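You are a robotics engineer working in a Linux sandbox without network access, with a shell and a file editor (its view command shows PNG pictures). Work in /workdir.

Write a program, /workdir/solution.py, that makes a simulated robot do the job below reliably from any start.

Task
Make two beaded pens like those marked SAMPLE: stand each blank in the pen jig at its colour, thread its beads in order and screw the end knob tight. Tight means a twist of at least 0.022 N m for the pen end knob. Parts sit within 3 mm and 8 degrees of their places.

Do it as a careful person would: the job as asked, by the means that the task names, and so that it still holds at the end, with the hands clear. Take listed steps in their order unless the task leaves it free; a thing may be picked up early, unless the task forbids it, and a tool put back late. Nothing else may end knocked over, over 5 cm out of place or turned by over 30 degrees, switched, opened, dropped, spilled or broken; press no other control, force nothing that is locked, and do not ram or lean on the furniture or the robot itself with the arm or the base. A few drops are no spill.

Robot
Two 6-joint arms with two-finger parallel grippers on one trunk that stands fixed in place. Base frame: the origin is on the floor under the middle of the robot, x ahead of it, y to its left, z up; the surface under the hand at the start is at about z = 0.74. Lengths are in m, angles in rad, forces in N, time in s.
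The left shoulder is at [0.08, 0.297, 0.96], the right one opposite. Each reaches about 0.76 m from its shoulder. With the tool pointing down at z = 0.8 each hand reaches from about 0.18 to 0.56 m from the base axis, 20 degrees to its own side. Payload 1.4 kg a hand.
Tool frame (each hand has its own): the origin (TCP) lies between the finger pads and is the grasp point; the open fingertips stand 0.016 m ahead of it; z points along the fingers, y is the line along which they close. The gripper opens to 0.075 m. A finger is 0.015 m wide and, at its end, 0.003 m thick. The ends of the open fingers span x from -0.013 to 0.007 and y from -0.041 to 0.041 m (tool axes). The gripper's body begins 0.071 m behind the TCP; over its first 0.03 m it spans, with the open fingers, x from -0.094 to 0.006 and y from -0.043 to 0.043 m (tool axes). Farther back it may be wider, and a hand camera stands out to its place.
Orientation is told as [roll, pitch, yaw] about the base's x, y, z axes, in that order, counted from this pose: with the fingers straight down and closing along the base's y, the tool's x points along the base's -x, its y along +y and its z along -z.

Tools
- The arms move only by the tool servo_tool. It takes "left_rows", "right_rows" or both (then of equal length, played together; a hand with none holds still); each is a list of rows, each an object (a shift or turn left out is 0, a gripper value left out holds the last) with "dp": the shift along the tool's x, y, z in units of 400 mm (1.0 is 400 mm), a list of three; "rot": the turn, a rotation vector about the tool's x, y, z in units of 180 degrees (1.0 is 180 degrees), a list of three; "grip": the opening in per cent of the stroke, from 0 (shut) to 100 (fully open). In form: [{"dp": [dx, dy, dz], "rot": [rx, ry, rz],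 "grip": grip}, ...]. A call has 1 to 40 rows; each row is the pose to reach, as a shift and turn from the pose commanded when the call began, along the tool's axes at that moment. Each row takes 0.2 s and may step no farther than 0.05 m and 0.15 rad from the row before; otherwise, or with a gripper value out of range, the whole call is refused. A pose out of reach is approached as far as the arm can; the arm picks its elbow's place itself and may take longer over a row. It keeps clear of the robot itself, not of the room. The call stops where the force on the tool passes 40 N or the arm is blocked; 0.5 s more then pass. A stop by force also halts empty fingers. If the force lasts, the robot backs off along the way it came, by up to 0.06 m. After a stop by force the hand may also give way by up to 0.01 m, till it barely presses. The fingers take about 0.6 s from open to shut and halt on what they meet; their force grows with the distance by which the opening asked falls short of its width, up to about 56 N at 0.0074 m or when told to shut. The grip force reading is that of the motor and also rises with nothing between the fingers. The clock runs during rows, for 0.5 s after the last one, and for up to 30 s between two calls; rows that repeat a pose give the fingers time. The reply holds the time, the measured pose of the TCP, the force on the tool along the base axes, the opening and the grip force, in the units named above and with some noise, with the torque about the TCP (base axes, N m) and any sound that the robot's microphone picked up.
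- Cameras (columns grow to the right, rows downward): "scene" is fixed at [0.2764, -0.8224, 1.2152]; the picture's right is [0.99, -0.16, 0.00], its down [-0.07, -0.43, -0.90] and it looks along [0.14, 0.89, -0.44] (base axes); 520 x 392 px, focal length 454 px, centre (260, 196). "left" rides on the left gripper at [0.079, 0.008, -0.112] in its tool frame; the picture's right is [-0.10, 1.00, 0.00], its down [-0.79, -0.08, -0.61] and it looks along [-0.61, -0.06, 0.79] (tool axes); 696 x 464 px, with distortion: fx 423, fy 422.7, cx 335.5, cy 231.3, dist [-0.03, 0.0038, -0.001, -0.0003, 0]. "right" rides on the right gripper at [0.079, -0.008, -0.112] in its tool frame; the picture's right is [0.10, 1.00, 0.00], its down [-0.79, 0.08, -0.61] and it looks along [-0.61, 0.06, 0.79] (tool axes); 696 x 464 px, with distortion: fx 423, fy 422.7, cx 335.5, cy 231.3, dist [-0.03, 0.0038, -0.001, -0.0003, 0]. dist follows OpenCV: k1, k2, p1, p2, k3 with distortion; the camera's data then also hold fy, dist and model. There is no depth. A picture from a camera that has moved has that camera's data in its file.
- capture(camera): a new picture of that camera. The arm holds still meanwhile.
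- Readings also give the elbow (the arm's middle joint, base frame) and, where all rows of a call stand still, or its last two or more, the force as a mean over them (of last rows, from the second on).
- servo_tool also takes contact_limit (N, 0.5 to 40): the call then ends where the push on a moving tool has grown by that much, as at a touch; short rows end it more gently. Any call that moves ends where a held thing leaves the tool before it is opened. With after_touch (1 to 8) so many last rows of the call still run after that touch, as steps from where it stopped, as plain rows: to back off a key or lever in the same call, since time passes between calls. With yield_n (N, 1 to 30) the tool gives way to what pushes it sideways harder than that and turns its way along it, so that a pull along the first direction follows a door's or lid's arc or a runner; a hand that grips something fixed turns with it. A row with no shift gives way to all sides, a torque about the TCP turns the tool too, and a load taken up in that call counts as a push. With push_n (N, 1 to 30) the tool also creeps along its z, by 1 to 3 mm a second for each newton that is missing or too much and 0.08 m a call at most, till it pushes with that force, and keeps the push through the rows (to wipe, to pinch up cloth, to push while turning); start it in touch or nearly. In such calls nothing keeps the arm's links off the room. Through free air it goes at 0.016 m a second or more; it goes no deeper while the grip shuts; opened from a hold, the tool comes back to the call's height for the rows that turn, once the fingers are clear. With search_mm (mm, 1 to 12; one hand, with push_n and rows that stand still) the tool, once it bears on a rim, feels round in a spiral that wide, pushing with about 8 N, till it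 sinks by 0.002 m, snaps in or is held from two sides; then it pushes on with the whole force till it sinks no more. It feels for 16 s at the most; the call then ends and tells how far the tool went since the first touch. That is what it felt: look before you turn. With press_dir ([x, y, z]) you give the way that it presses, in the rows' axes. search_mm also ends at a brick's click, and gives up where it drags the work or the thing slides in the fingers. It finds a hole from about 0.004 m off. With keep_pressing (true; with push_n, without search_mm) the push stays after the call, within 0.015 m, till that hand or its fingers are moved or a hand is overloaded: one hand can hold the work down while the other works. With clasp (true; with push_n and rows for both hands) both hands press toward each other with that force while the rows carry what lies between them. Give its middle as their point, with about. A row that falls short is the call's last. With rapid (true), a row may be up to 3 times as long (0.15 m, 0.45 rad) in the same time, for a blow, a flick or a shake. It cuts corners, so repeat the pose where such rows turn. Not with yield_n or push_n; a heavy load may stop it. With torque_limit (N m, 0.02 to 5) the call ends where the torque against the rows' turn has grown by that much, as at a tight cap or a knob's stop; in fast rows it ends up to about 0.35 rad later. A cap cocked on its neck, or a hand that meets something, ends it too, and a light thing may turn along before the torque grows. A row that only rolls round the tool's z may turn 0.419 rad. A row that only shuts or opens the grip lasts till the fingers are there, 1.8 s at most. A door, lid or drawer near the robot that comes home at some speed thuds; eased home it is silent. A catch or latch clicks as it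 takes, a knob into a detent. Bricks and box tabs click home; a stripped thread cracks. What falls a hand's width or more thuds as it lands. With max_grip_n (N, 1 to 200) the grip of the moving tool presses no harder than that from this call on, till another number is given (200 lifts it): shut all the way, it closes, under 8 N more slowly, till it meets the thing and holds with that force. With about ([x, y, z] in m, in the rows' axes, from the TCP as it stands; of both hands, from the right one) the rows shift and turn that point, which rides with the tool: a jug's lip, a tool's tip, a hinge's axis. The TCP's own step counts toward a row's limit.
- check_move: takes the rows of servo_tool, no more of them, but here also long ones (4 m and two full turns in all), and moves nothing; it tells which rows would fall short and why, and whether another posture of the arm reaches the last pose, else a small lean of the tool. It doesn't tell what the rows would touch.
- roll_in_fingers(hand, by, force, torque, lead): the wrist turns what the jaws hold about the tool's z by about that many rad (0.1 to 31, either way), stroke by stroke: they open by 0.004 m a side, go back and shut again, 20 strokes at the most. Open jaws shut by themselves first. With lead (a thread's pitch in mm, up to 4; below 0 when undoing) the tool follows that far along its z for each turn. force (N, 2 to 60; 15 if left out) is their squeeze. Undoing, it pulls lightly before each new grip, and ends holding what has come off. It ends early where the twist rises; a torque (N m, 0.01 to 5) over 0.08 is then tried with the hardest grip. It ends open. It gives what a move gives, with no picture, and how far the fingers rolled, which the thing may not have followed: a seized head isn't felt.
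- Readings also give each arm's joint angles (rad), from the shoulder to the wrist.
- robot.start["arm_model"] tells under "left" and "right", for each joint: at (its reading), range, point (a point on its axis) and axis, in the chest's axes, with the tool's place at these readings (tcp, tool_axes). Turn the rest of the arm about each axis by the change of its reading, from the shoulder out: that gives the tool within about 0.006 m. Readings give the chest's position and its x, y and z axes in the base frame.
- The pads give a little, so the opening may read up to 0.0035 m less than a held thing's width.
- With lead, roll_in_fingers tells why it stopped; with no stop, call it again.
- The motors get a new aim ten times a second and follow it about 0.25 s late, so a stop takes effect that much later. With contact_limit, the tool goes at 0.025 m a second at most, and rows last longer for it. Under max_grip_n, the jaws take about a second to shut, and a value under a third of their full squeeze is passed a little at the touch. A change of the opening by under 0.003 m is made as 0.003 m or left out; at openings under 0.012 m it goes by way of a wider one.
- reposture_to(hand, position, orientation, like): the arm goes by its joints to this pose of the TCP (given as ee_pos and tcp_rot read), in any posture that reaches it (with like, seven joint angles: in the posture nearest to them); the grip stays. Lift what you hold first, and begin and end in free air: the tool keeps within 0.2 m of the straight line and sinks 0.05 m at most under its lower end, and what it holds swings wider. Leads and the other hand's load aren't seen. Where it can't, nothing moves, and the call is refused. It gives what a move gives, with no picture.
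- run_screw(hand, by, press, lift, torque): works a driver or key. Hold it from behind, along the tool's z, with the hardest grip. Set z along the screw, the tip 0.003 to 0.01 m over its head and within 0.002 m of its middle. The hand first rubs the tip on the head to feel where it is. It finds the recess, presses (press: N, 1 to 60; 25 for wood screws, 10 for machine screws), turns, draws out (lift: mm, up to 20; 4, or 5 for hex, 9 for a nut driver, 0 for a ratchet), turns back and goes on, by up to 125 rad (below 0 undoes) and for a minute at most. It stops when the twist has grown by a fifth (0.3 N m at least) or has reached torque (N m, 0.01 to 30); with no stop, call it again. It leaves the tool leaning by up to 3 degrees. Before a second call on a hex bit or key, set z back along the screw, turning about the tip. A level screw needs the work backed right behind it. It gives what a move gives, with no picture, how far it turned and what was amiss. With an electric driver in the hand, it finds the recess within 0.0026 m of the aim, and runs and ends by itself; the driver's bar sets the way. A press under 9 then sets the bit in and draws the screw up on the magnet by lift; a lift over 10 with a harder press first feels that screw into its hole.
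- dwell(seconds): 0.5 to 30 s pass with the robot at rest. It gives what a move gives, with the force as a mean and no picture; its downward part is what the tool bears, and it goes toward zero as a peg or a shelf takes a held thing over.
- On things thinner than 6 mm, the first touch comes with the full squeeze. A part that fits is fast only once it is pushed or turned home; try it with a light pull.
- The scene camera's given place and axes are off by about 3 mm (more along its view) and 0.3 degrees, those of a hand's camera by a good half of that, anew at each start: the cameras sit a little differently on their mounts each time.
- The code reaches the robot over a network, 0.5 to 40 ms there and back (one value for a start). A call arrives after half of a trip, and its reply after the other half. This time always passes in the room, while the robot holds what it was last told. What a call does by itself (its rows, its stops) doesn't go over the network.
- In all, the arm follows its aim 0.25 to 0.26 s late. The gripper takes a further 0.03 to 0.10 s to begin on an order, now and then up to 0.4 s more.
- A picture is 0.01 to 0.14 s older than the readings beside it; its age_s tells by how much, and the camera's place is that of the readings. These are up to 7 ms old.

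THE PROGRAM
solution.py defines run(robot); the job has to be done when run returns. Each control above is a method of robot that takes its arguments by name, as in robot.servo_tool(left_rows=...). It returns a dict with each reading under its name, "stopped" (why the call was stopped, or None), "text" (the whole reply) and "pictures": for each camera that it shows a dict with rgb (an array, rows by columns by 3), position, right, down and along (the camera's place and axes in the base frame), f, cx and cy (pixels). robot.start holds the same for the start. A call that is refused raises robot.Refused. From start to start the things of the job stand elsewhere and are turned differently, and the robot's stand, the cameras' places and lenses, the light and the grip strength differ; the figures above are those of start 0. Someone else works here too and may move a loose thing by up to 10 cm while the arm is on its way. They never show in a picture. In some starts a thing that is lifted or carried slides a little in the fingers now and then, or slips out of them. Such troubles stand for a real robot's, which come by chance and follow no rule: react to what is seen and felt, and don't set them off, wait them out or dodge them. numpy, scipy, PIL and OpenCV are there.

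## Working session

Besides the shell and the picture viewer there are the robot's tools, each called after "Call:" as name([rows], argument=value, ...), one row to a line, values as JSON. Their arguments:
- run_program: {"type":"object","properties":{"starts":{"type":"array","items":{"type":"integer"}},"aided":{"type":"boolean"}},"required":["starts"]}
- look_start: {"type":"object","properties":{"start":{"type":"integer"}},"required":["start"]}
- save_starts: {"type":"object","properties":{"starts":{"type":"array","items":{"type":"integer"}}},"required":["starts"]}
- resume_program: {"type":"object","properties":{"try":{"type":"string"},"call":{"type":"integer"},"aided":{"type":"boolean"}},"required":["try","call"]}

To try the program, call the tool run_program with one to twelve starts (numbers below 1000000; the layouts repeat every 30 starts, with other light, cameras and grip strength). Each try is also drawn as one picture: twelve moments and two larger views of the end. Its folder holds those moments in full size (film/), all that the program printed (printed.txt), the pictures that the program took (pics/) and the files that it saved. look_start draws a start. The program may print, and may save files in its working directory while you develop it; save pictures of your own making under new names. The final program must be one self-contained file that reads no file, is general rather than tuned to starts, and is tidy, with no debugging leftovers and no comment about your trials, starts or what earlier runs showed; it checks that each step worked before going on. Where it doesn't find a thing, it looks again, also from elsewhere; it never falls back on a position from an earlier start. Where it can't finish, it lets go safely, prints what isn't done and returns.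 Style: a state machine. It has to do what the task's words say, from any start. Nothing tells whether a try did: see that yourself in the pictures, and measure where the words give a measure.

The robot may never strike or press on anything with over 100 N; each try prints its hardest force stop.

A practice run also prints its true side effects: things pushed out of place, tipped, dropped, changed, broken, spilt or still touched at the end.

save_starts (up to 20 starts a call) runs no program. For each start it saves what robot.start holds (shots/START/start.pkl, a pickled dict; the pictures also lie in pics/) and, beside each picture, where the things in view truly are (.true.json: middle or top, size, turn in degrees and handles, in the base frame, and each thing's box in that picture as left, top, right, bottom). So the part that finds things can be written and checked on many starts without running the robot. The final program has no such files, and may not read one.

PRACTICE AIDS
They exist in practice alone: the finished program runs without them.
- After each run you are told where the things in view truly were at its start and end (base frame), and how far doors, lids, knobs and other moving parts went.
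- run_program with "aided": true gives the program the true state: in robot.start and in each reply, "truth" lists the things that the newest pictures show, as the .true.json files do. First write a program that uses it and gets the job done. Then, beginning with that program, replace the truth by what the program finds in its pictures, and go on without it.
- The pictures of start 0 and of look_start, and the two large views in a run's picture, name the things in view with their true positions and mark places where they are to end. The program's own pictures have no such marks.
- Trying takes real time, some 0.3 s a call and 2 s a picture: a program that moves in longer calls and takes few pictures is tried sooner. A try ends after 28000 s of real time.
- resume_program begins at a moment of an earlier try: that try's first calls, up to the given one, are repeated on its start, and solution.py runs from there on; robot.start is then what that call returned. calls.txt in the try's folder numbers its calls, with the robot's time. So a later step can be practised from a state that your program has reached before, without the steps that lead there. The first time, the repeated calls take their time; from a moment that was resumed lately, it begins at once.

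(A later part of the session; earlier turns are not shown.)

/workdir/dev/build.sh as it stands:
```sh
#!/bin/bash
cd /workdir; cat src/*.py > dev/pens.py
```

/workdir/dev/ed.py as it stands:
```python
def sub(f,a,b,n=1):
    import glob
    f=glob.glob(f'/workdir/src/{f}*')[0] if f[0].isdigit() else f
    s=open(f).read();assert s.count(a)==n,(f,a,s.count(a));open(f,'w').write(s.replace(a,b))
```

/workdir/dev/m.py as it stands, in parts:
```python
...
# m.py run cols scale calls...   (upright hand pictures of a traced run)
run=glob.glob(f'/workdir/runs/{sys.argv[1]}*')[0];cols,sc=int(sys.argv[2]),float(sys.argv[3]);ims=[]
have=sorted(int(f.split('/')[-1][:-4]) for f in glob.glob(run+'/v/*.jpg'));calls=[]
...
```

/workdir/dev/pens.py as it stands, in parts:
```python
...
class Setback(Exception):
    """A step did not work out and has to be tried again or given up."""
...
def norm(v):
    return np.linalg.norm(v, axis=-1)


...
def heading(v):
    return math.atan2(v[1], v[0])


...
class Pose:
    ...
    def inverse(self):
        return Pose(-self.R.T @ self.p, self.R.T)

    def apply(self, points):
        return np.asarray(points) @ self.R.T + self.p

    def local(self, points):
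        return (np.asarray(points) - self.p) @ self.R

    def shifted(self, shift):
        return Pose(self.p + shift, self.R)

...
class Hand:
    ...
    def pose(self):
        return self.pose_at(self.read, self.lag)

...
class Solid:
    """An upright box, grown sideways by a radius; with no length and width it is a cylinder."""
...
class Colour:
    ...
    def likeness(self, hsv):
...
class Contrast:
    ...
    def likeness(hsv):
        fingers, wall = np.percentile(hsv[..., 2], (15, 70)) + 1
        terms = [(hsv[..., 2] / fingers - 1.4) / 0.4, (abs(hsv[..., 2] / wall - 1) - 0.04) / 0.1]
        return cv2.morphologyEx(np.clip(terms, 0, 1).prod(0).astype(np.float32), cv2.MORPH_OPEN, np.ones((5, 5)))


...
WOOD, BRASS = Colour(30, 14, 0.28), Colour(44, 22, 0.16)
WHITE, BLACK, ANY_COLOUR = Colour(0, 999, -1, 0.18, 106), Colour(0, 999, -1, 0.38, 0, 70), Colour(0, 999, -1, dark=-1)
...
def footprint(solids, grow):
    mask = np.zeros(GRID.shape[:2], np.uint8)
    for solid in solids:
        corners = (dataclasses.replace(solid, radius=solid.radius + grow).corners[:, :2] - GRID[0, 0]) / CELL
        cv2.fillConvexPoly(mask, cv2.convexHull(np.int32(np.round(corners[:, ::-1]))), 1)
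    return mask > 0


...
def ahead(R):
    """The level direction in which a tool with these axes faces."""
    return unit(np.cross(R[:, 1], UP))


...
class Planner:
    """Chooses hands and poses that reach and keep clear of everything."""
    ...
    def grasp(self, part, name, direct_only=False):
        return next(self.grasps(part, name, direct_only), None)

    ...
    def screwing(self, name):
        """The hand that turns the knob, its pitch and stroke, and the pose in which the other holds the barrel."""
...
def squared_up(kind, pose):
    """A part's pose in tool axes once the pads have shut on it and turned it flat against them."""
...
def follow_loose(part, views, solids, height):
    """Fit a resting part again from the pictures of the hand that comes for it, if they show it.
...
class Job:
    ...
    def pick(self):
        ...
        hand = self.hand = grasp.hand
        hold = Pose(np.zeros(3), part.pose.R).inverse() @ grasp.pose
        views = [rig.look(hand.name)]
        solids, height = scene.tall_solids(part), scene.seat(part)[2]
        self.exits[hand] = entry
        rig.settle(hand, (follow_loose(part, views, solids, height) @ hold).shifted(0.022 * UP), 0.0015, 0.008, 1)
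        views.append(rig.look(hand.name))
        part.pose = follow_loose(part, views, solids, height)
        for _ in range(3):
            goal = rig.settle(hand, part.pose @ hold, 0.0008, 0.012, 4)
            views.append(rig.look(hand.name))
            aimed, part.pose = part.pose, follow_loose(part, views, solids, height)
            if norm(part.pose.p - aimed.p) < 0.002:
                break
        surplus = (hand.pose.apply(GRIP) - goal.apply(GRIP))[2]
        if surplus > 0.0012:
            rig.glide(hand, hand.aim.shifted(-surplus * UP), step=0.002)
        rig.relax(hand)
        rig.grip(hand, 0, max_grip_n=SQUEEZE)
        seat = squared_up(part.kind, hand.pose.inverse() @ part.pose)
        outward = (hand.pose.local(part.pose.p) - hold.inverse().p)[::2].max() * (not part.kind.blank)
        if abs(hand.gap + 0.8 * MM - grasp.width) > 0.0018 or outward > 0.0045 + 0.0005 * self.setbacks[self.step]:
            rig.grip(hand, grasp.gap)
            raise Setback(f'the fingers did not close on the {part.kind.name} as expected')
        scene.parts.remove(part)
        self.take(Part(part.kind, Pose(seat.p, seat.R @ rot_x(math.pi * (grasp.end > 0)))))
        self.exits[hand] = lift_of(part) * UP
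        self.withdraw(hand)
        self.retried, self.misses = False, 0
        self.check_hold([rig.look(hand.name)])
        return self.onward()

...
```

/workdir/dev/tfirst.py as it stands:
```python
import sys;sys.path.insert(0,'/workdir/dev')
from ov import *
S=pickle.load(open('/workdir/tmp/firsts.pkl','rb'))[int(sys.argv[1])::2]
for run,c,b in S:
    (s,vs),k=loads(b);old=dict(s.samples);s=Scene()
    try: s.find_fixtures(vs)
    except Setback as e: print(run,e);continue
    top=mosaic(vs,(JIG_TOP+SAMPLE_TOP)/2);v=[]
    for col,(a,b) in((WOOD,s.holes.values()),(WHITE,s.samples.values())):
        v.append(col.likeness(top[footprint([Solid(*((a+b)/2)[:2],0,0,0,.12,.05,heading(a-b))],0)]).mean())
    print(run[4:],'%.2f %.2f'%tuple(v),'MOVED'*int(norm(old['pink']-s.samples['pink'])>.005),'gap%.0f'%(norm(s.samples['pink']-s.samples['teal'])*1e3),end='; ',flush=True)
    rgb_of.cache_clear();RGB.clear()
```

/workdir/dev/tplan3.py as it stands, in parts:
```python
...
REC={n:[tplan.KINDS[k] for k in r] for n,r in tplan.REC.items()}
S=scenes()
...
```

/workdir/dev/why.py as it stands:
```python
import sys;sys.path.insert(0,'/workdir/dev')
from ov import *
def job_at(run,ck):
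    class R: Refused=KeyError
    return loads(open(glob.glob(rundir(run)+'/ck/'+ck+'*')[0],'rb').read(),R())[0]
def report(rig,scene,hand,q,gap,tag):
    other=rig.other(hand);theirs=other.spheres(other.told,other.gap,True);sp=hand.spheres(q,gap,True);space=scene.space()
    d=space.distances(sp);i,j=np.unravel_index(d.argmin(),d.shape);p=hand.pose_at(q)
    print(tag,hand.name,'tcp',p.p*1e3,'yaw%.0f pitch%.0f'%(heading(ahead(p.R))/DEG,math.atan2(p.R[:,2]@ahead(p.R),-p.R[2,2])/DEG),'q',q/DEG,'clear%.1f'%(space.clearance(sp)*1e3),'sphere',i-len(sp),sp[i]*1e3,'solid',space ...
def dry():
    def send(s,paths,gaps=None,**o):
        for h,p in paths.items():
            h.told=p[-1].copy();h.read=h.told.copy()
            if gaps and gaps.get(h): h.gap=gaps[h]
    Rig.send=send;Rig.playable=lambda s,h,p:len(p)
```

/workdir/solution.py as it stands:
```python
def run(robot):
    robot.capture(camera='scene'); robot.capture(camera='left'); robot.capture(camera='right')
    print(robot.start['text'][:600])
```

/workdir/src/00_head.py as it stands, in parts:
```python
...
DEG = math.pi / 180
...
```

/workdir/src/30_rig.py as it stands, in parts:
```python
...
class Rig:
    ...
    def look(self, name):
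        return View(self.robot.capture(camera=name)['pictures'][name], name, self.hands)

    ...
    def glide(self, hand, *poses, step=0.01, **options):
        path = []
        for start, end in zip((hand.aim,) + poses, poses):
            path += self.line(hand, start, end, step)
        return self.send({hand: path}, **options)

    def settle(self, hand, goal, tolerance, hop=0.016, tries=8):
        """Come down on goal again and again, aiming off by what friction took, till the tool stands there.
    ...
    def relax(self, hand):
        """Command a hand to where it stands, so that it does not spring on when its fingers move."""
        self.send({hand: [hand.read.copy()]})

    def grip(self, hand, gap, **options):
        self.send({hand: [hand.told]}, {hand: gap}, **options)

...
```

View /workdir/tmp/a.png

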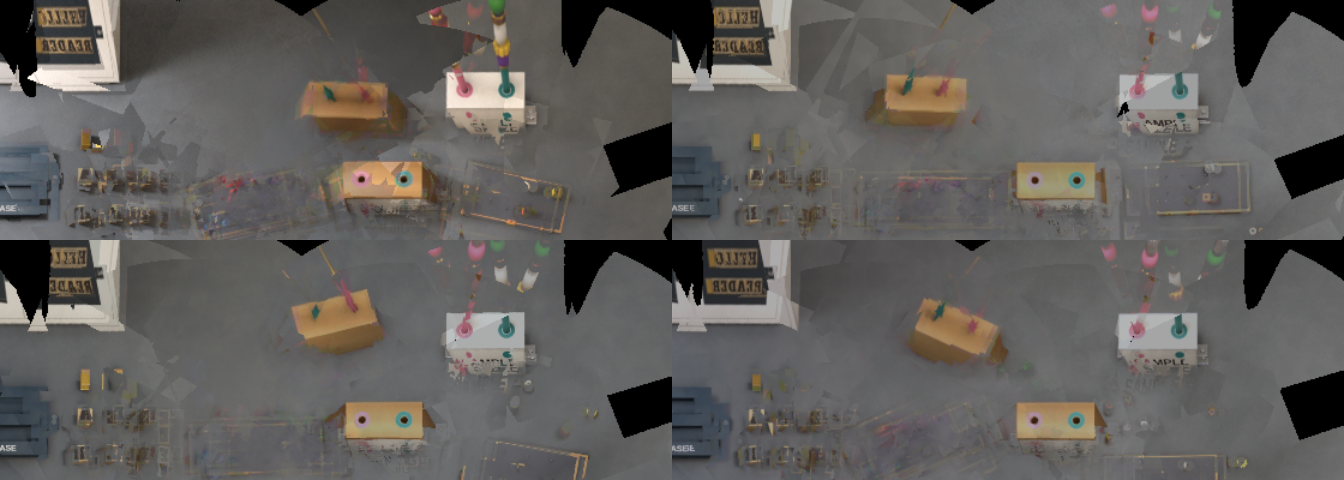

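```bash
cd /workdir; cat > tmp/e.py <<'E'
import sys;sys.path.insert(0,'/workdir/dev')
from ed import sub
sub('60','''            face = top[footprint([Solid(*np.mean(pair, 0), 0, 0, 0, 0.12, 0.05, heading(pair[0] - pair[1]))], 0)]
            if WOOD.likeness(face).mean() > 0.35:
''','''            face = Solid(*np.mean(pair, 0), 0, 0, 0, 0.12, 0.05, heading(pair[0] - pair[1]))
            _, saturation, brightness = np.median(top[footprint([face], 0)], 0)
            if saturation > 0.22:
''')
sub('60','elif WHITE.likeness(face).mean() > 0.35:','elif brightness > 122:')
E
python tmp/e.py; sh dev/build.sh; python - <<'E'
s=open('/workdir/dev/tfirst.py').read()
s=s.replace("v.append(col.likeness(top[footprint([Solid(*((a+b)/2)[:2],0,0,0,.12,.05,heading(a-b))],0)]).mean())","v+=list(np.median(top[footprint([Solid(*((a+b)/2)[:2],0,0,0,.12,.05,heading(a-b))],0)],0)[1:])").replace("'%.2f %.2f'","'%.2f %.0f %.2f %.0f'").replace("run[4:],'%","run[9:],'%").replace(",'gap%.0f'%(norm(s.samples['pink']-s.samples['teal'])*1e3)","")
open('/workdir/dev/tfirst.py','w').write(s)
E
(python dev/tfirst.py 0 >tmp/o0 & python dev/tfirst.py 1 > tmp/o1; wait); cat tmp/o0 tmp/o1; echo; sed -n 1,50p dev/tplan3.py
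```

```text
56 0.42 177 0.01 179 ; 54 0.41 193 0.15 225 ; 51 0.46 189 0.05 187 ; 38 0.52 186 0.11 221 ; 49 0.31 156 0.01 160 ; 44 0.47 184 0.05 182 ; 42 0.48 186 0.04 202 ; 52 0.42 179 0.05 174 ; 47 0.50 198 0.04 194 ; 97 0.47 188 0.04 182 ; 76 0.45 182 0.02 175 ; 65 0.42 171 0.01 178 ; 62 0.49 189 0.09 213 ; 67 0.46 198 0.03 217 ; 48 0.48 190 0.04 201 ; 35 0.43 170 0.00 159 ; 31 0.47 184 0.07 199 ; 7 0.48 194 0.03 215 ; 3 0.46 191 0.08 192 ; 22 0.46 187 0.05 199 ; 18 0.48 196 0.03 206 ; 8 0.45 187 0.04 186 ; 2 0.46 186 0.00 181 ; 16 0.47 183 0.08 191 ; 1 0.47 197 0.06 216 ; 55 0.47 192 0.05 201 MOVED; 53 0.47 189 0.04 187 ; 39 0.44 185 0.08 200 MOVED; 34 0.48 188 0.07 189 ; 45 0.44 182 0.03 190 ; 43 0.43 180 0.06 192 ; 36 0.38 168 0.01 172 ; 50 0.46 186 0.06 199 ; 41 0.41 172 0.04 154 ; 78 0.43 177 0.00 176 ; 70 0.48 183 0.03 174 ; 63 0.47 194 0.07 207 ; 61 0.46 192 0.01 196 ; 60 0.45 182 0.01 178 ; 37 0.41 172 0.00 161 ; 33 0.45 186 0.00 175 ; 30 0.50 196 0.08 215 ; 4 0.48 183 0.04 199 ; 28 0.35 168 0.01 166 ; 20 0.40 170 0.03 160 ; 10 0.50 198 0.09 222 ; 5 0.40 171 0.04 177 ; 17 0.42 181 0.04 185 ; 13 0.45 185 0.02 197 ; 0 0.46 190 0.04 183 ; 
from why import *
import tplan,time,json
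from multiprocessing import Pool
def scenes():
    out={}
    for n in (0,1,2,5,8,10,11,16,17,18,22,28):
        sc,parts=pickle.load(open(f'/workdir/tmp/scene{n}.pkl','rb'));sc.parts=[Part(tplan.KINDS[k],p,q) for k,p,q in parts];out[n]=sc
    for d in sorted(glob.glob('/workdir/runs/0[2-9]*/ck')):
        run=d.split('/')[-2]
        if run<'028': continue
        f=sorted(glob.glob(d+'/*_choose.pkl'),key=lambda f:int(os.path.basename(f).split('_')[0]))
        if f and int(os.path.basename(f[0]).split('_')[0])<80: out[int(run.split('start')[1])%30]=job_at(run,os.path.basename(f[0])).scene
    return out
REC={n:[tplan.KINDS[k] for k in r] for n,r in tplan.REC.items()}
S=scenes()
def one(n):
    sc=S[n];pl=Planner(tplan.R(),sc);out=[]
    for name,k in [(n_,BLANKS[n_]) for n_ in BLANKS]+[(n_,k) for n_ in REC for k in REC[n_][:-1]]+[(n_,KNOB) for n_ in REC]:
        c=[p for p in sc.parts if p.kind is k]
        if not c: out.append(k.name+' missing');continue
        p=max(c,key=lambda p:p.quality);g=pl.grasp(p,name);sc.parts.remove(p)
        e=g and g.hand.solve(g.pose.shifted(p.pose.p))[2]/DEG
        if not g or e<52 or g.delivery is None: out.append(f'{k.name} {(p.pose.p[:2]*1e3).round()} {tplan.desc(g)} e{e or 0:.0f}')
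        if k.blank: sc.pens[name]=[]
        else: sc.pens[name].append(k)
    return f'{n} '+' | '.join(out)
if __name__=='__main__':
    with Pool(2) as p:
        for l in p.imap(one,[int(a) for a in sys.argv[1:]] or sorted(S)): print(l,flush=True)
```

```bash
cd /workdir/dev; timeout 570 python tplan3.py 2>&1 | cut -c1-260
```

```text
0 
1 
2 end knob [495. 214.] r40/50 g14 z3>78/50 e48
3 
4 green ball [547. -18.] NONE e0
5 end knob [483. 191.] l-10/25 g12 z3>RELAY e107
6 red book [536.  92.] l-19/25 g12 z4>RELAY e78 | end knob [721. 421.] NONE e0
7 gold spacer [ 463. -308.] r-70/20 g12 z5>RELAY e102 | green ball [566. -22.] r45/36 g7 z3>RELAY e61
8 cream ball [ 530. -257.] r0/25 g12 z1>RELAY e96
10 
11 end knob [719. 480.] NONE e0
12 green ball [658. -11.] l-30/50 g14 z1>-34/50 e49
13 purple cube [630. -92.] NONE e0 | end knob [515. 410.] NONE e0
14 
15 
16 white barrel [577. -83.] r30/25 g12 z1>RELAY e57 | green ball [559.  18.] l90/-30 g12 z2>RELAY e50
17 
18 gold spacer [ 481. -168.] r-80/0 g7 z6>RELAY e85 | white barrel [ 456. -144.] r5/45 g12 z1>RELAY e131
19 cream ball missing | yellow daisy [595. 296.] l-7/25 g12 z1>RELAY e72
20 end knob [531. 189.] r50/50 g14 z1>78/50 e45
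21 
22 end knob [490. 219.] l4/25 g12 z1>RELAY e107
23 red book [555. 181.] l-1/25 g12 z4>RELAY e82
24 
26 
28 end knob [538. 169.] r40/50 g14 z3>79/50 e52
```

```bash
cd /workdir/dev; cat > tplan4.py <<'E'
from tplan3 import *
def two(n):
    sc=S[n];pl=Planner(tplan.R(),sc);sc.pens={k:list(v) for k,v in REC.items()};sc.parts=[p for p in sc.parts if not p.kind.blank];out=[]
    for name in REC:
        try:
            w,s,a,b,hold=pl.screwing(name);out.append(f'y{sc.holes[name][1]*1e3:.0f} {w.name[0]} p{s/DEG:.0f} {a/DEG:.0f}..{b/DEG:.0f} hold{heading(ahead(hold.R))/DEG:.0f}')
        except Setback as e: out.append(str(e))
    return f'{n} '+' | '.join(out)
if __name__=='__main__':
    ys={}
    for n in S: ys.setdefault(round(S[n].holes['pink'][1]/.03),n)
    with Pool(2) as p:
        for l in p.imap(two,[ys[k] for k in sorted(ys)]): print(l,flush=True)
E
timeout 570 python tplan4.py; cat /workdir/src/00_head.py
```

```text
17 y-106 r p25 59..-11 hold-43 | y-176 r p25 93..23 hold-12
13 y-105 r p25 59..-46 hold-99 | y-175 r p35 93..37 hold-5
1 y-56 r p35 50..-41 hold-81 | y-126 r p35 99..29 hold-9
0 y-4 r p35 55..-22 hold-91 | y-75 r p35 97..34 hold-6
14 y44 l p35 -30..-93 hold10 | y-26 l p35 12..-51 hold39
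15 y45 r p45 52..-11 hold-51 | y-25 l p45 26..-51 hold88
"""Make two beaded pens: stand the blanks in the jig, thread the beads, screw the knobs on.

The arms calibrate themselves from their own pictures, find every part by fitting
its shape to what the cameras show, and line parts up with the rod while one hand
holds the part and the other hand's camera watches from the side.
"""
import collections
import contextlib
import copy
import dataclasses
import enum
import itertools
import math
import re
from dataclasses import dataclass

import cv2
import numpy as np
from scipy import ndimage
from scipy.optimize import least_squares
from scipy.sparse.csgraph import shortest_path
from scipy.spatial.distance import cdist
from scipy.spatial.transform import Rotation

MM = 1e-3
DEG = math.pi / 180
UP = np.array([0.0, 0.0, 1.0])
NO_TURN = np.eye(3)
SIDEWAYS = np.diag([1.0, 1.0, 0.0])
TABLE = 0.74


class Setback(Exception):
    """A step did not work out and has to be tried again or given up."""
```

```bash
cd /workdir; sh dev/build.sh; cp dev/pens.py solution.py; cp -r src src_bak_051; wc solution.py
```

```text
  2560  16092 131537 solution.py
```

Call:
run_program(starts=[57,58])

```text
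start 57: the program ran to its end; ended at 1956 s after 1317 calls; force stops 0; side effects: none; picture: runs/051_start57/film.png
truly, at the start (base frame, m): pink pen blank middle [0.677, 0.014, 0.827], turned -63.0 degrees; cream ball bead middle [0.583, -0.277, 0.748], turned 33.0 degrees; gold spacer bead middle [0.395, -0.488, 0.744], turned 44.0 degrees; red book bead middle [0.486, 0.131, 0.759], turned -83.0 degrees; gold spacer bead middle [0.507, -0.281, 0.752], turned -90.0 degrees; pink ball bead middle [0.443, -0.031, 0.748], turned 22.0 degrees; teal pen blank middle [0.649, 0.068, 0.827], turned -63.0 degrees; purple cube bead middle [0.51, 0.081, 0.755], turned 71.0 degrees; yellow daisy bead middle [0.565, -0.468, 0.745], turned 10.0 degrees; white barrel bead middle [0.344, -0.299, 0.75], turned -156.0 degrees; gold spacer bead middle [0.483, -0.325, 0.752], turned -9.0 degrees; green ball bead middle [0.582, -0.091, 0.748], turned -16.0 degrees; pen end knob middle [0.491, 0.18, 0.756], turned -152.0 degrees; pen end knob middle [0.452, 0.071, 0.756], turned -77.0 degrees; letter r block middle [0.453, 0.355, 0.752], turned -85.0 degrees; orange cube bead middle [0.459, -0.373, 0.755], turned -90.0 degrees
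truly, at the end (base frame, m): pink pen blank middle [0.498, -0.105, 0.828], turned -56.0 degrees; cream ball bead middle [0.499, -0.105, 0.842], turned 76.0 degrees; gold spacer bead middle [0.495, -0.175, 0.884], turned 87.0 degrees; red book bead middle [0.499, -0.105, 0.869], turned -136.0 degrees; gold spacer bead middle [0.499, -0.105, 0.854], turned -104.0 degrees; pink ball bead middle [0.499, -0.105, 0.896], turned 13.0 degrees; teal pen blank middle [0.497, -0.175, 0.828], turned -83.0 degrees; purple cube bead middle [0.497, -0.175, 0.841], turned 21.0 degrees; yellow daisy bead middle [0.496, -0.175, 0.854], turned 41.0 degrees; white barrel bead middle [0.496, -0.175, 0.869], turned -140.0 degrees; gold spacer bead middle [0.499, -0.105, 0.884], turned 19.0 degrees; green ball bead middle [0.495, -0.175, 0.896], turned -82.0 degrees; pen end knob middle [0.498, -0.105, 0.913], turned -147.0 degrees; pen end knob middle [0.495, -0.175, 0.913], turned -15.0 degrees; blue ball bead middle [0.328, 0.165, 0.748], turned 91.0 degrees; orange cube bead middle [0.459, -0.373, 0.755], turned -90.0 degrees
pick: the fingers did not close on the end knob as expected
pick: the fingers did not close on the end knob as expected
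pick: the fingers did not close on the end knob as expected
The pink pen is done.
The teal pen is done.

start 58: the program ran to its end; ended at 1772 s after 1137 calls; force stops 0; side effects: none; picture: runs/051_start58/film.png
truly, at the start (base frame, m): pink pen blank middle [0.654, -0.001, 0.827], turned -115.0 degrees; cream ball bead middle [0.434, -0.347, 0.756], turned -89.0 degrees; gold spacer bead middle [0.541, -0.403, 0.744], turned 44.0 degrees; red book bead middle [0.497, 0.125, 0.759], turned -66.0 degrees; gold spacer bead middle [0.554, -0.245, 0.744], turned 83.0 degrees; pink ball bead middle [0.381, -0.05, 0.748], turned -115.0 degrees; teal pen blank middle [0.679, 0.054, 0.827], turned -115.0 degrees; purple cube bead middle [0.515, 0.083, 0.755], turned -66.0 degrees; yellow daisy bead middle [0.443, -0.443, 0.745], turned 33.0 degrees; white barrel bead middle [0.509, -0.277, 0.75], turned -85.0 degrees; gold spacer bead middle [0.386, -0.301, 0.752], turned -89.0 degrees; green ball bead middle [0.626, -0.082, 0.748], turned 135.0 degrees; pen end knob middle [0.536, 0.17, 0.747], turned -104.0 degrees; pen end knob middle [0.464, 0.068, 0.756], turned 91.0 degrees; blue ball bead middle [0.434, 0.147, 0.756], turned -66.0 degrees; letter f block middle [0.453, 0.235, 0.752], turned -95.0 degrees
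truly, at the end (base frame, m): pink pen blank middle [0.497, -0.106, 0.828], turned -132.0 degrees; cream ball bead middle [0.497, -0.105, 0.842], turned -58.0 degrees; gold spacer bead middle [0.501, -0.177, 0.884], turned 64.0 degrees; red book bead middle [0.497, -0.106, 0.869], turned -73.0 degrees; gold spacer bead middle [0.497, -0.105, 0.854], turned 80.0 degrees; pink ball bead middle [0.497, -0.106, 0.896], turned -107.0 degrees; teal pen blank middle [0.499, -0.176, 0.828], turned -150.0 degrees; purple cube bead middle [0.5, -0.176, 0.841], turned -79.0 degrees; yellow daisy bead middle [0.5, -0.176, 0.854], turned 63.0 degrees; white barrel bead middle [0.5, -0.177, 0.869], turned -72.0 degrees; gold spacer bead middle [0.497, -0.106, 0.884], turned -73.0 degrees; green ball bead middle [0.501, -0.177, 0.896], turned 85.0 degrees; pen end knob middle [0.501, -0.177, 0.913], turned -161.0 degrees; pen end knob middle [0.496, -0.106, 0.913], turned 130.0 degrees; orange cube bead middle [0.386, -0.348, 0.755], turned -89.0 degrees; bead board middle [0.409, -0.324, 0.746], turned -89.0 degrees
inspect: the pink ball is no longer where it was
The pink pen is done.
The teal pen is done.
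```

View /workdir/runs/051_start57/film.png

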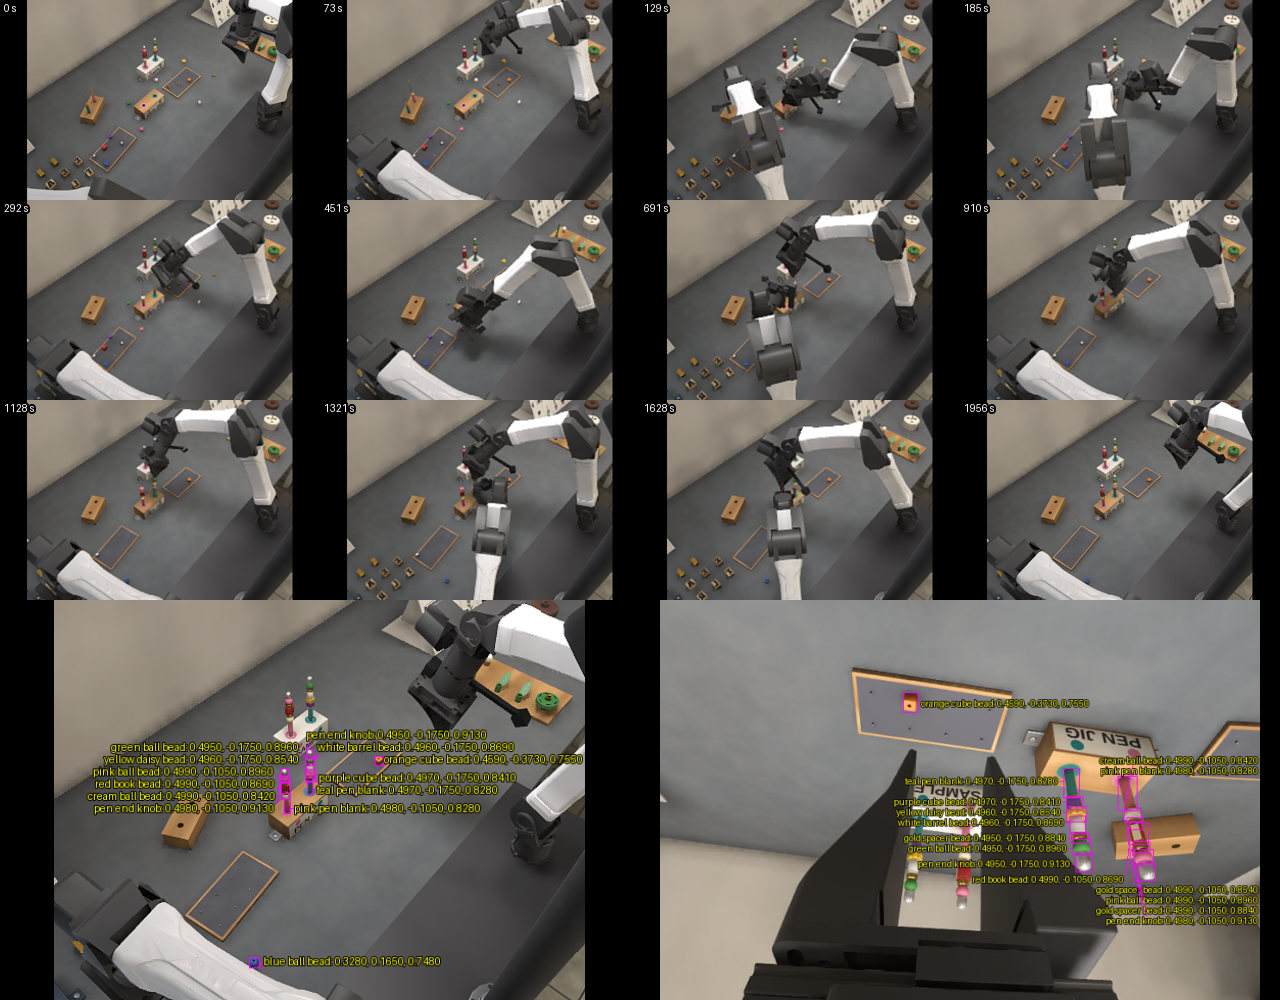

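```bash
cd /workdir; cat dev/go.sh; ls runs/051_start57/pics/*.png | wc -l; awk '{print $4}' runs/051_start57/calls.txt | cut -c1-2 | tr -d '\n' | sed 's/se/s/g; s/ca/P/g; s/ch/./g; s/re/R/g' | fold -w 100 | cat -n
```

```text
#!/bin/bash
# go.sh [checkpoint|-] [until-expression]
cd /workdir; sh dev/build.sh
R=None; [ -n "$1" ] && [ "$1" != "-" ] && R="'$(ls /workdir/runs/$1)'"
cat > solution.py <<EOT
import sys;sys.path.insert(0,'/workdir/dev')
import trace_dev
def run(robot):
    trace_dev.main(robot,resume=$R,until=lambda j:${2:-False},quick=${3:-False})
EOT
python -c "import solution"
363
     1	ssPPsPPsPPsPPsPPsPPsPPsPPsPPsPPsPPsPPsPPsPP.s.sP.sP.sP.sP.s.sP.sP.s.s.PsPsssPssssP.s.s.ssPPsssPP.s.s
     2	P.sP.s.s.PsPssssPsssP.s.s.sssPPsssPP.s.sP.sP.s.PsPsssPsssP.s.s.sPPssssssPPsssPPsssssPPsPPssPPsssPPss
     3	sPPssssssPPsPPssPPsssPPsPPsssPP.s.sP.sP.s.PsPssPsssP.s.s.sPPsssPPsPPsssPP.s.sP.sP.s.PsPsssPsssP.s.s.
     4	ssPPssPPsPPsssPP.s.sP.sP.s.PsPsssPssssP.s.s.sPPssssPPsPPsssPP.s.sP.sP.s.PsPsssPsssP.s.s.sPPssPPssssP
     5	PsssssPPsPPsssPP.s.sP.sP.s.s.PsPssPsssP.s.s.ssPPsssPPsPPsssPP.s.sP.sP.s.PsPsssPsssP.s.s.sPPsssssPPsP
     6	PsssPP.s.sP.sP.s.PsPsPsssP.s.s.sPPssPPsPPsssPP.s.sP.sP.s.PsPsssPssssP.s.s.sPPssssPPssssssPPsPPsssPP.
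     7	s.sP.sP.s.PsPssssPsssP.s.s.sPPssPPsssssPPsPPsssPP.s.sP.sP.s.s.PsPsssPssss.sP.sP.sP.sssPPsPPsPPsPPsPP
     8	sPPsPPsPPsPPsPPsPPsPPsPPsPP.s.sP.sP.s.s.PsPsssPssss.sP.sP.sP.sssPPsPPsPPsPPsPPsPPsPPsPPsPPsPPsPPsPPs
     9	PPsPP.s.sP.sP.s.s.PsPsssPssss.sP.sP.sP.sssPPsPPsPPsPPsPPsPPsPPsPPsPPsPPsPPsPPsPPsPP.s.sP.sP.s.s.PsPs
    10	ssPsssP.s.s.sPPssssssPPsssPPs.sssPssssPsss.s.sPssss.s....sPsPsssssssssssssssssssssssssssssssssssssss
    11	ssssssssssssssssssssssssssssssssssssssssssssssssssssssssssssssssssssssssssssssssssssssssssssssssssss
    12	ssssssR.sss.sP.sP.s.s.PsPssssPsssP.s.s.sPPsssPPs.sssPsssssPsss.s.sPssss.s....sPsPsssssssssssssssssss
    13	ssssssssssssssssssssssssssssssssssssssssssssssssssssssssssssssssssssssssssssssssssssssssssssssssssss
    14	ssssssssssR.sss.s
```

```bash
cd /workdir; cat > dev/pm.py <<'E'
import sys,cv2,numpy as np,glob
# pm.py run cols scale calls... (pictures of an untraced run, by call number)
run=glob.glob(f'/workdir/runs/{sys.argv[1]}*')[0];cols,sc=int(sys.argv[2]),float(sys.argv[3]);ims=[]
caps=[int(l.split()[0]) for l in open(run+'/calls.txt') if 'capture' in l]
fs=sorted(glob.glob(run+'/pics/*.png'),key=lambda f:int(f.split('/')[-1].split('_')[0]))[3:];F=dict(zip(caps,fs))
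for a in sys.argv[4:]:
    lo,hi=(a.split('-')*2)[:2]
    for c in caps:
        if int(lo)<=c<=int(hi):
            im=cv2.resize(cv2.imread(F[c])[::-1,::-1],None,fx=sc,fy=sc,interpolation=cv2.INTER_CUBIC if sc>1 else cv2.INTER_AREA)
            cv2.putText(im,f'{c} {F[c].split("_")[-1][0]}',(4,16),0,.55,(0,255,255),1);ims.append(im)
while len(ims)%cols: ims.append(ims[0]*0)
cv2.imwrite('/workdir/tmp/a.png',np.vstack([np.hstack(ims[i:i+cols]) for i in range(0,len(ims),cols)]))
E
rm tmp/a.png; python dev/pm.py 051_start57 4 .5 645-675 736-752 890-912
```

```text
(no output)
```

View /workdir/tmp/a.png

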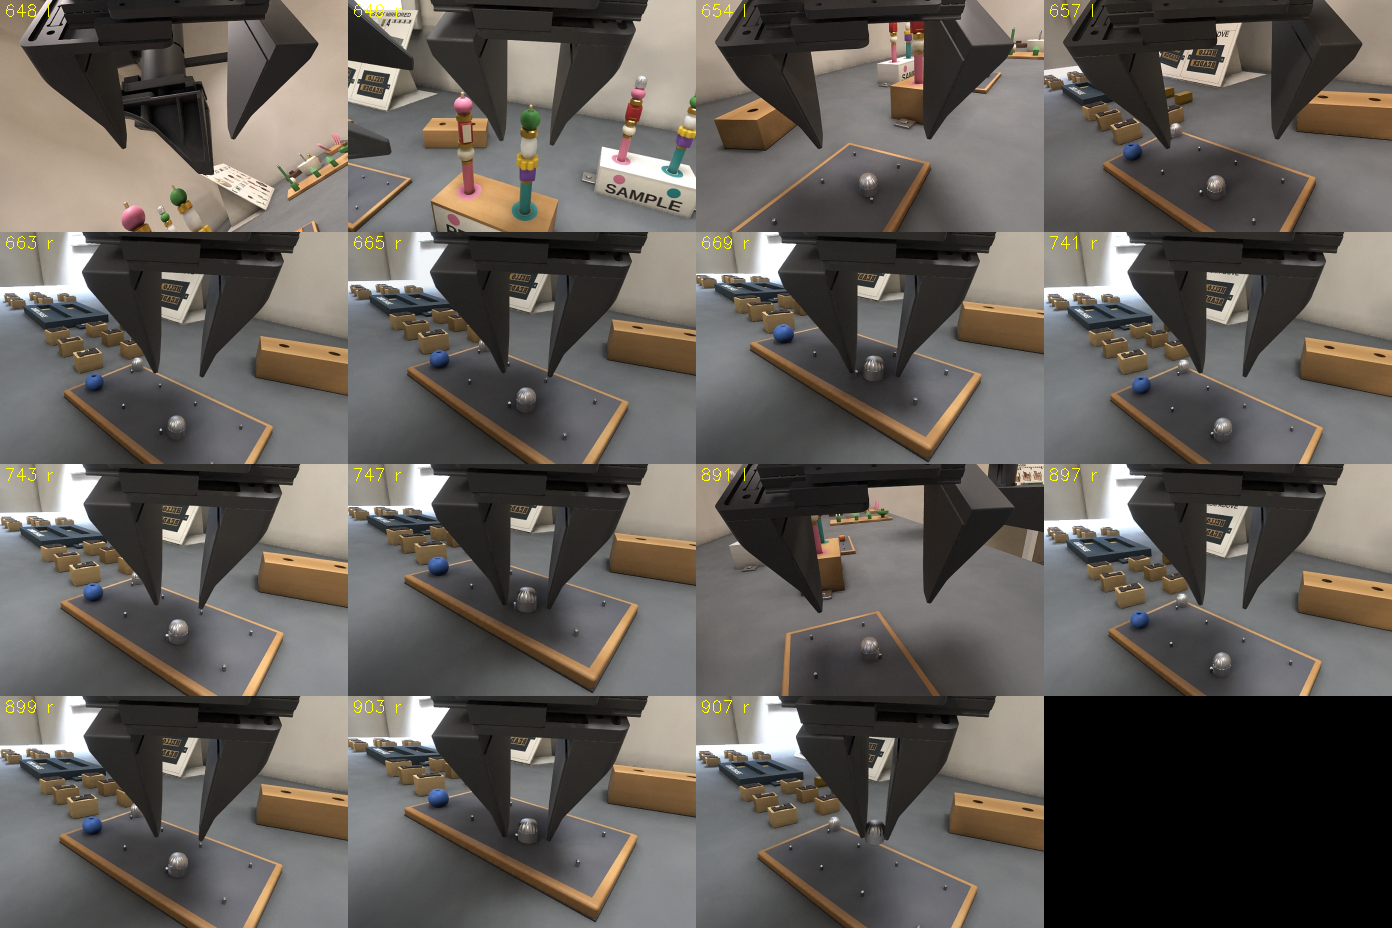

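```bash
cd /workdir; cat > tmp/e.py <<'E'
import sys;sys.path.insert(0,'/workdir/dev')
from ed import sub
sub('80','''        for _ in range(3):
            goal = rig.settle(hand, part.pose @ hold, 0.0008, 0.012, 4)
            views.append(rig.look(hand.name))
            aimed, part.pose = part.pose, follow_loose(part, views, solids, height)
            if norm(part.pose.p - aimed.p) < 0.002:
                break
        surplus = (hand.pose.apply(GRIP) - goal.apply(GRIP))[2]
        if surplus > 0.0012:
            rig.glide(hand, hand.aim.shifted(-surplus * UP), step=0.002)
        rig.relax(hand)
        rig.grip(hand, 0, max_grip_n=SQUEEZE)
        seat = squared_up(part.kind, hand.pose.inverse() @ part.pose)
        outward = (hand.pose.local(part.pose.p) - hold.inverse().p)[::2].max() * (not part.kind.blank)
        if abs(hand.gap + 0.8 * MM - grasp.width) > 0.0018 or outward > 0.0045 + 0.0005 * self.setbacks[self.step]:
            rig.grip(hand, grasp.gap)
            raise Setback(f'the fingers did not close on the {part.kind.name} as expected')
        scene.parts.remove(part)
''','''        rise = 0.0
        for _ in range(3):
            for _ in range(3):
                goal = rig.settle(hand, (part.pose @ hold).shifted(rise * UP), 0.0008, 0.012, 4)
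                views.append(rig.look(hand.name))
                aimed, part.pose = part.pose, follow_loose(part, views, solids, height)
                if norm(part.pose.p - aimed.p) < 0.002:
                    break
            surplus = (hand.pose.apply(GRIP) - goal.apply(GRIP))[2]
            if surplus > 0.0012:
                rig.glide(hand, hand.aim.shifted(-surplus * UP), step=0.002)
            rig.relax(hand)
            rig.grip(hand, 0, max_grip_n=SQUEEZE)
            excess = hand.gap + 0.8 * MM - grasp.width
            outward = (hand.pose.local(part.pose.p) - hold.inverse().p)[::2].max() * (not part.kind.blank)
            if abs(excess) < 0.0018 and outward < 0.0045 + 0.5 * rise + 0.0005 * self.setbacks[self.step]:
                break
            rig.grip(hand, grasp.gap)
            rise += 0.002 * (excess > 0.0018)       # something low was caught as well
            views.clear()
        else:
            raise Setback(f'the fingers did not close on the {part.kind.name} as expected')
        scene.parts.remove(part)
        seat = squared_up(part.kind, hand.pose.inverse() @ part.pose)
''')
E
python tmp/e.py; sh dev/go.sh - "sum(j.setbacks.values())>=7" True
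```

```text
(no output)
```

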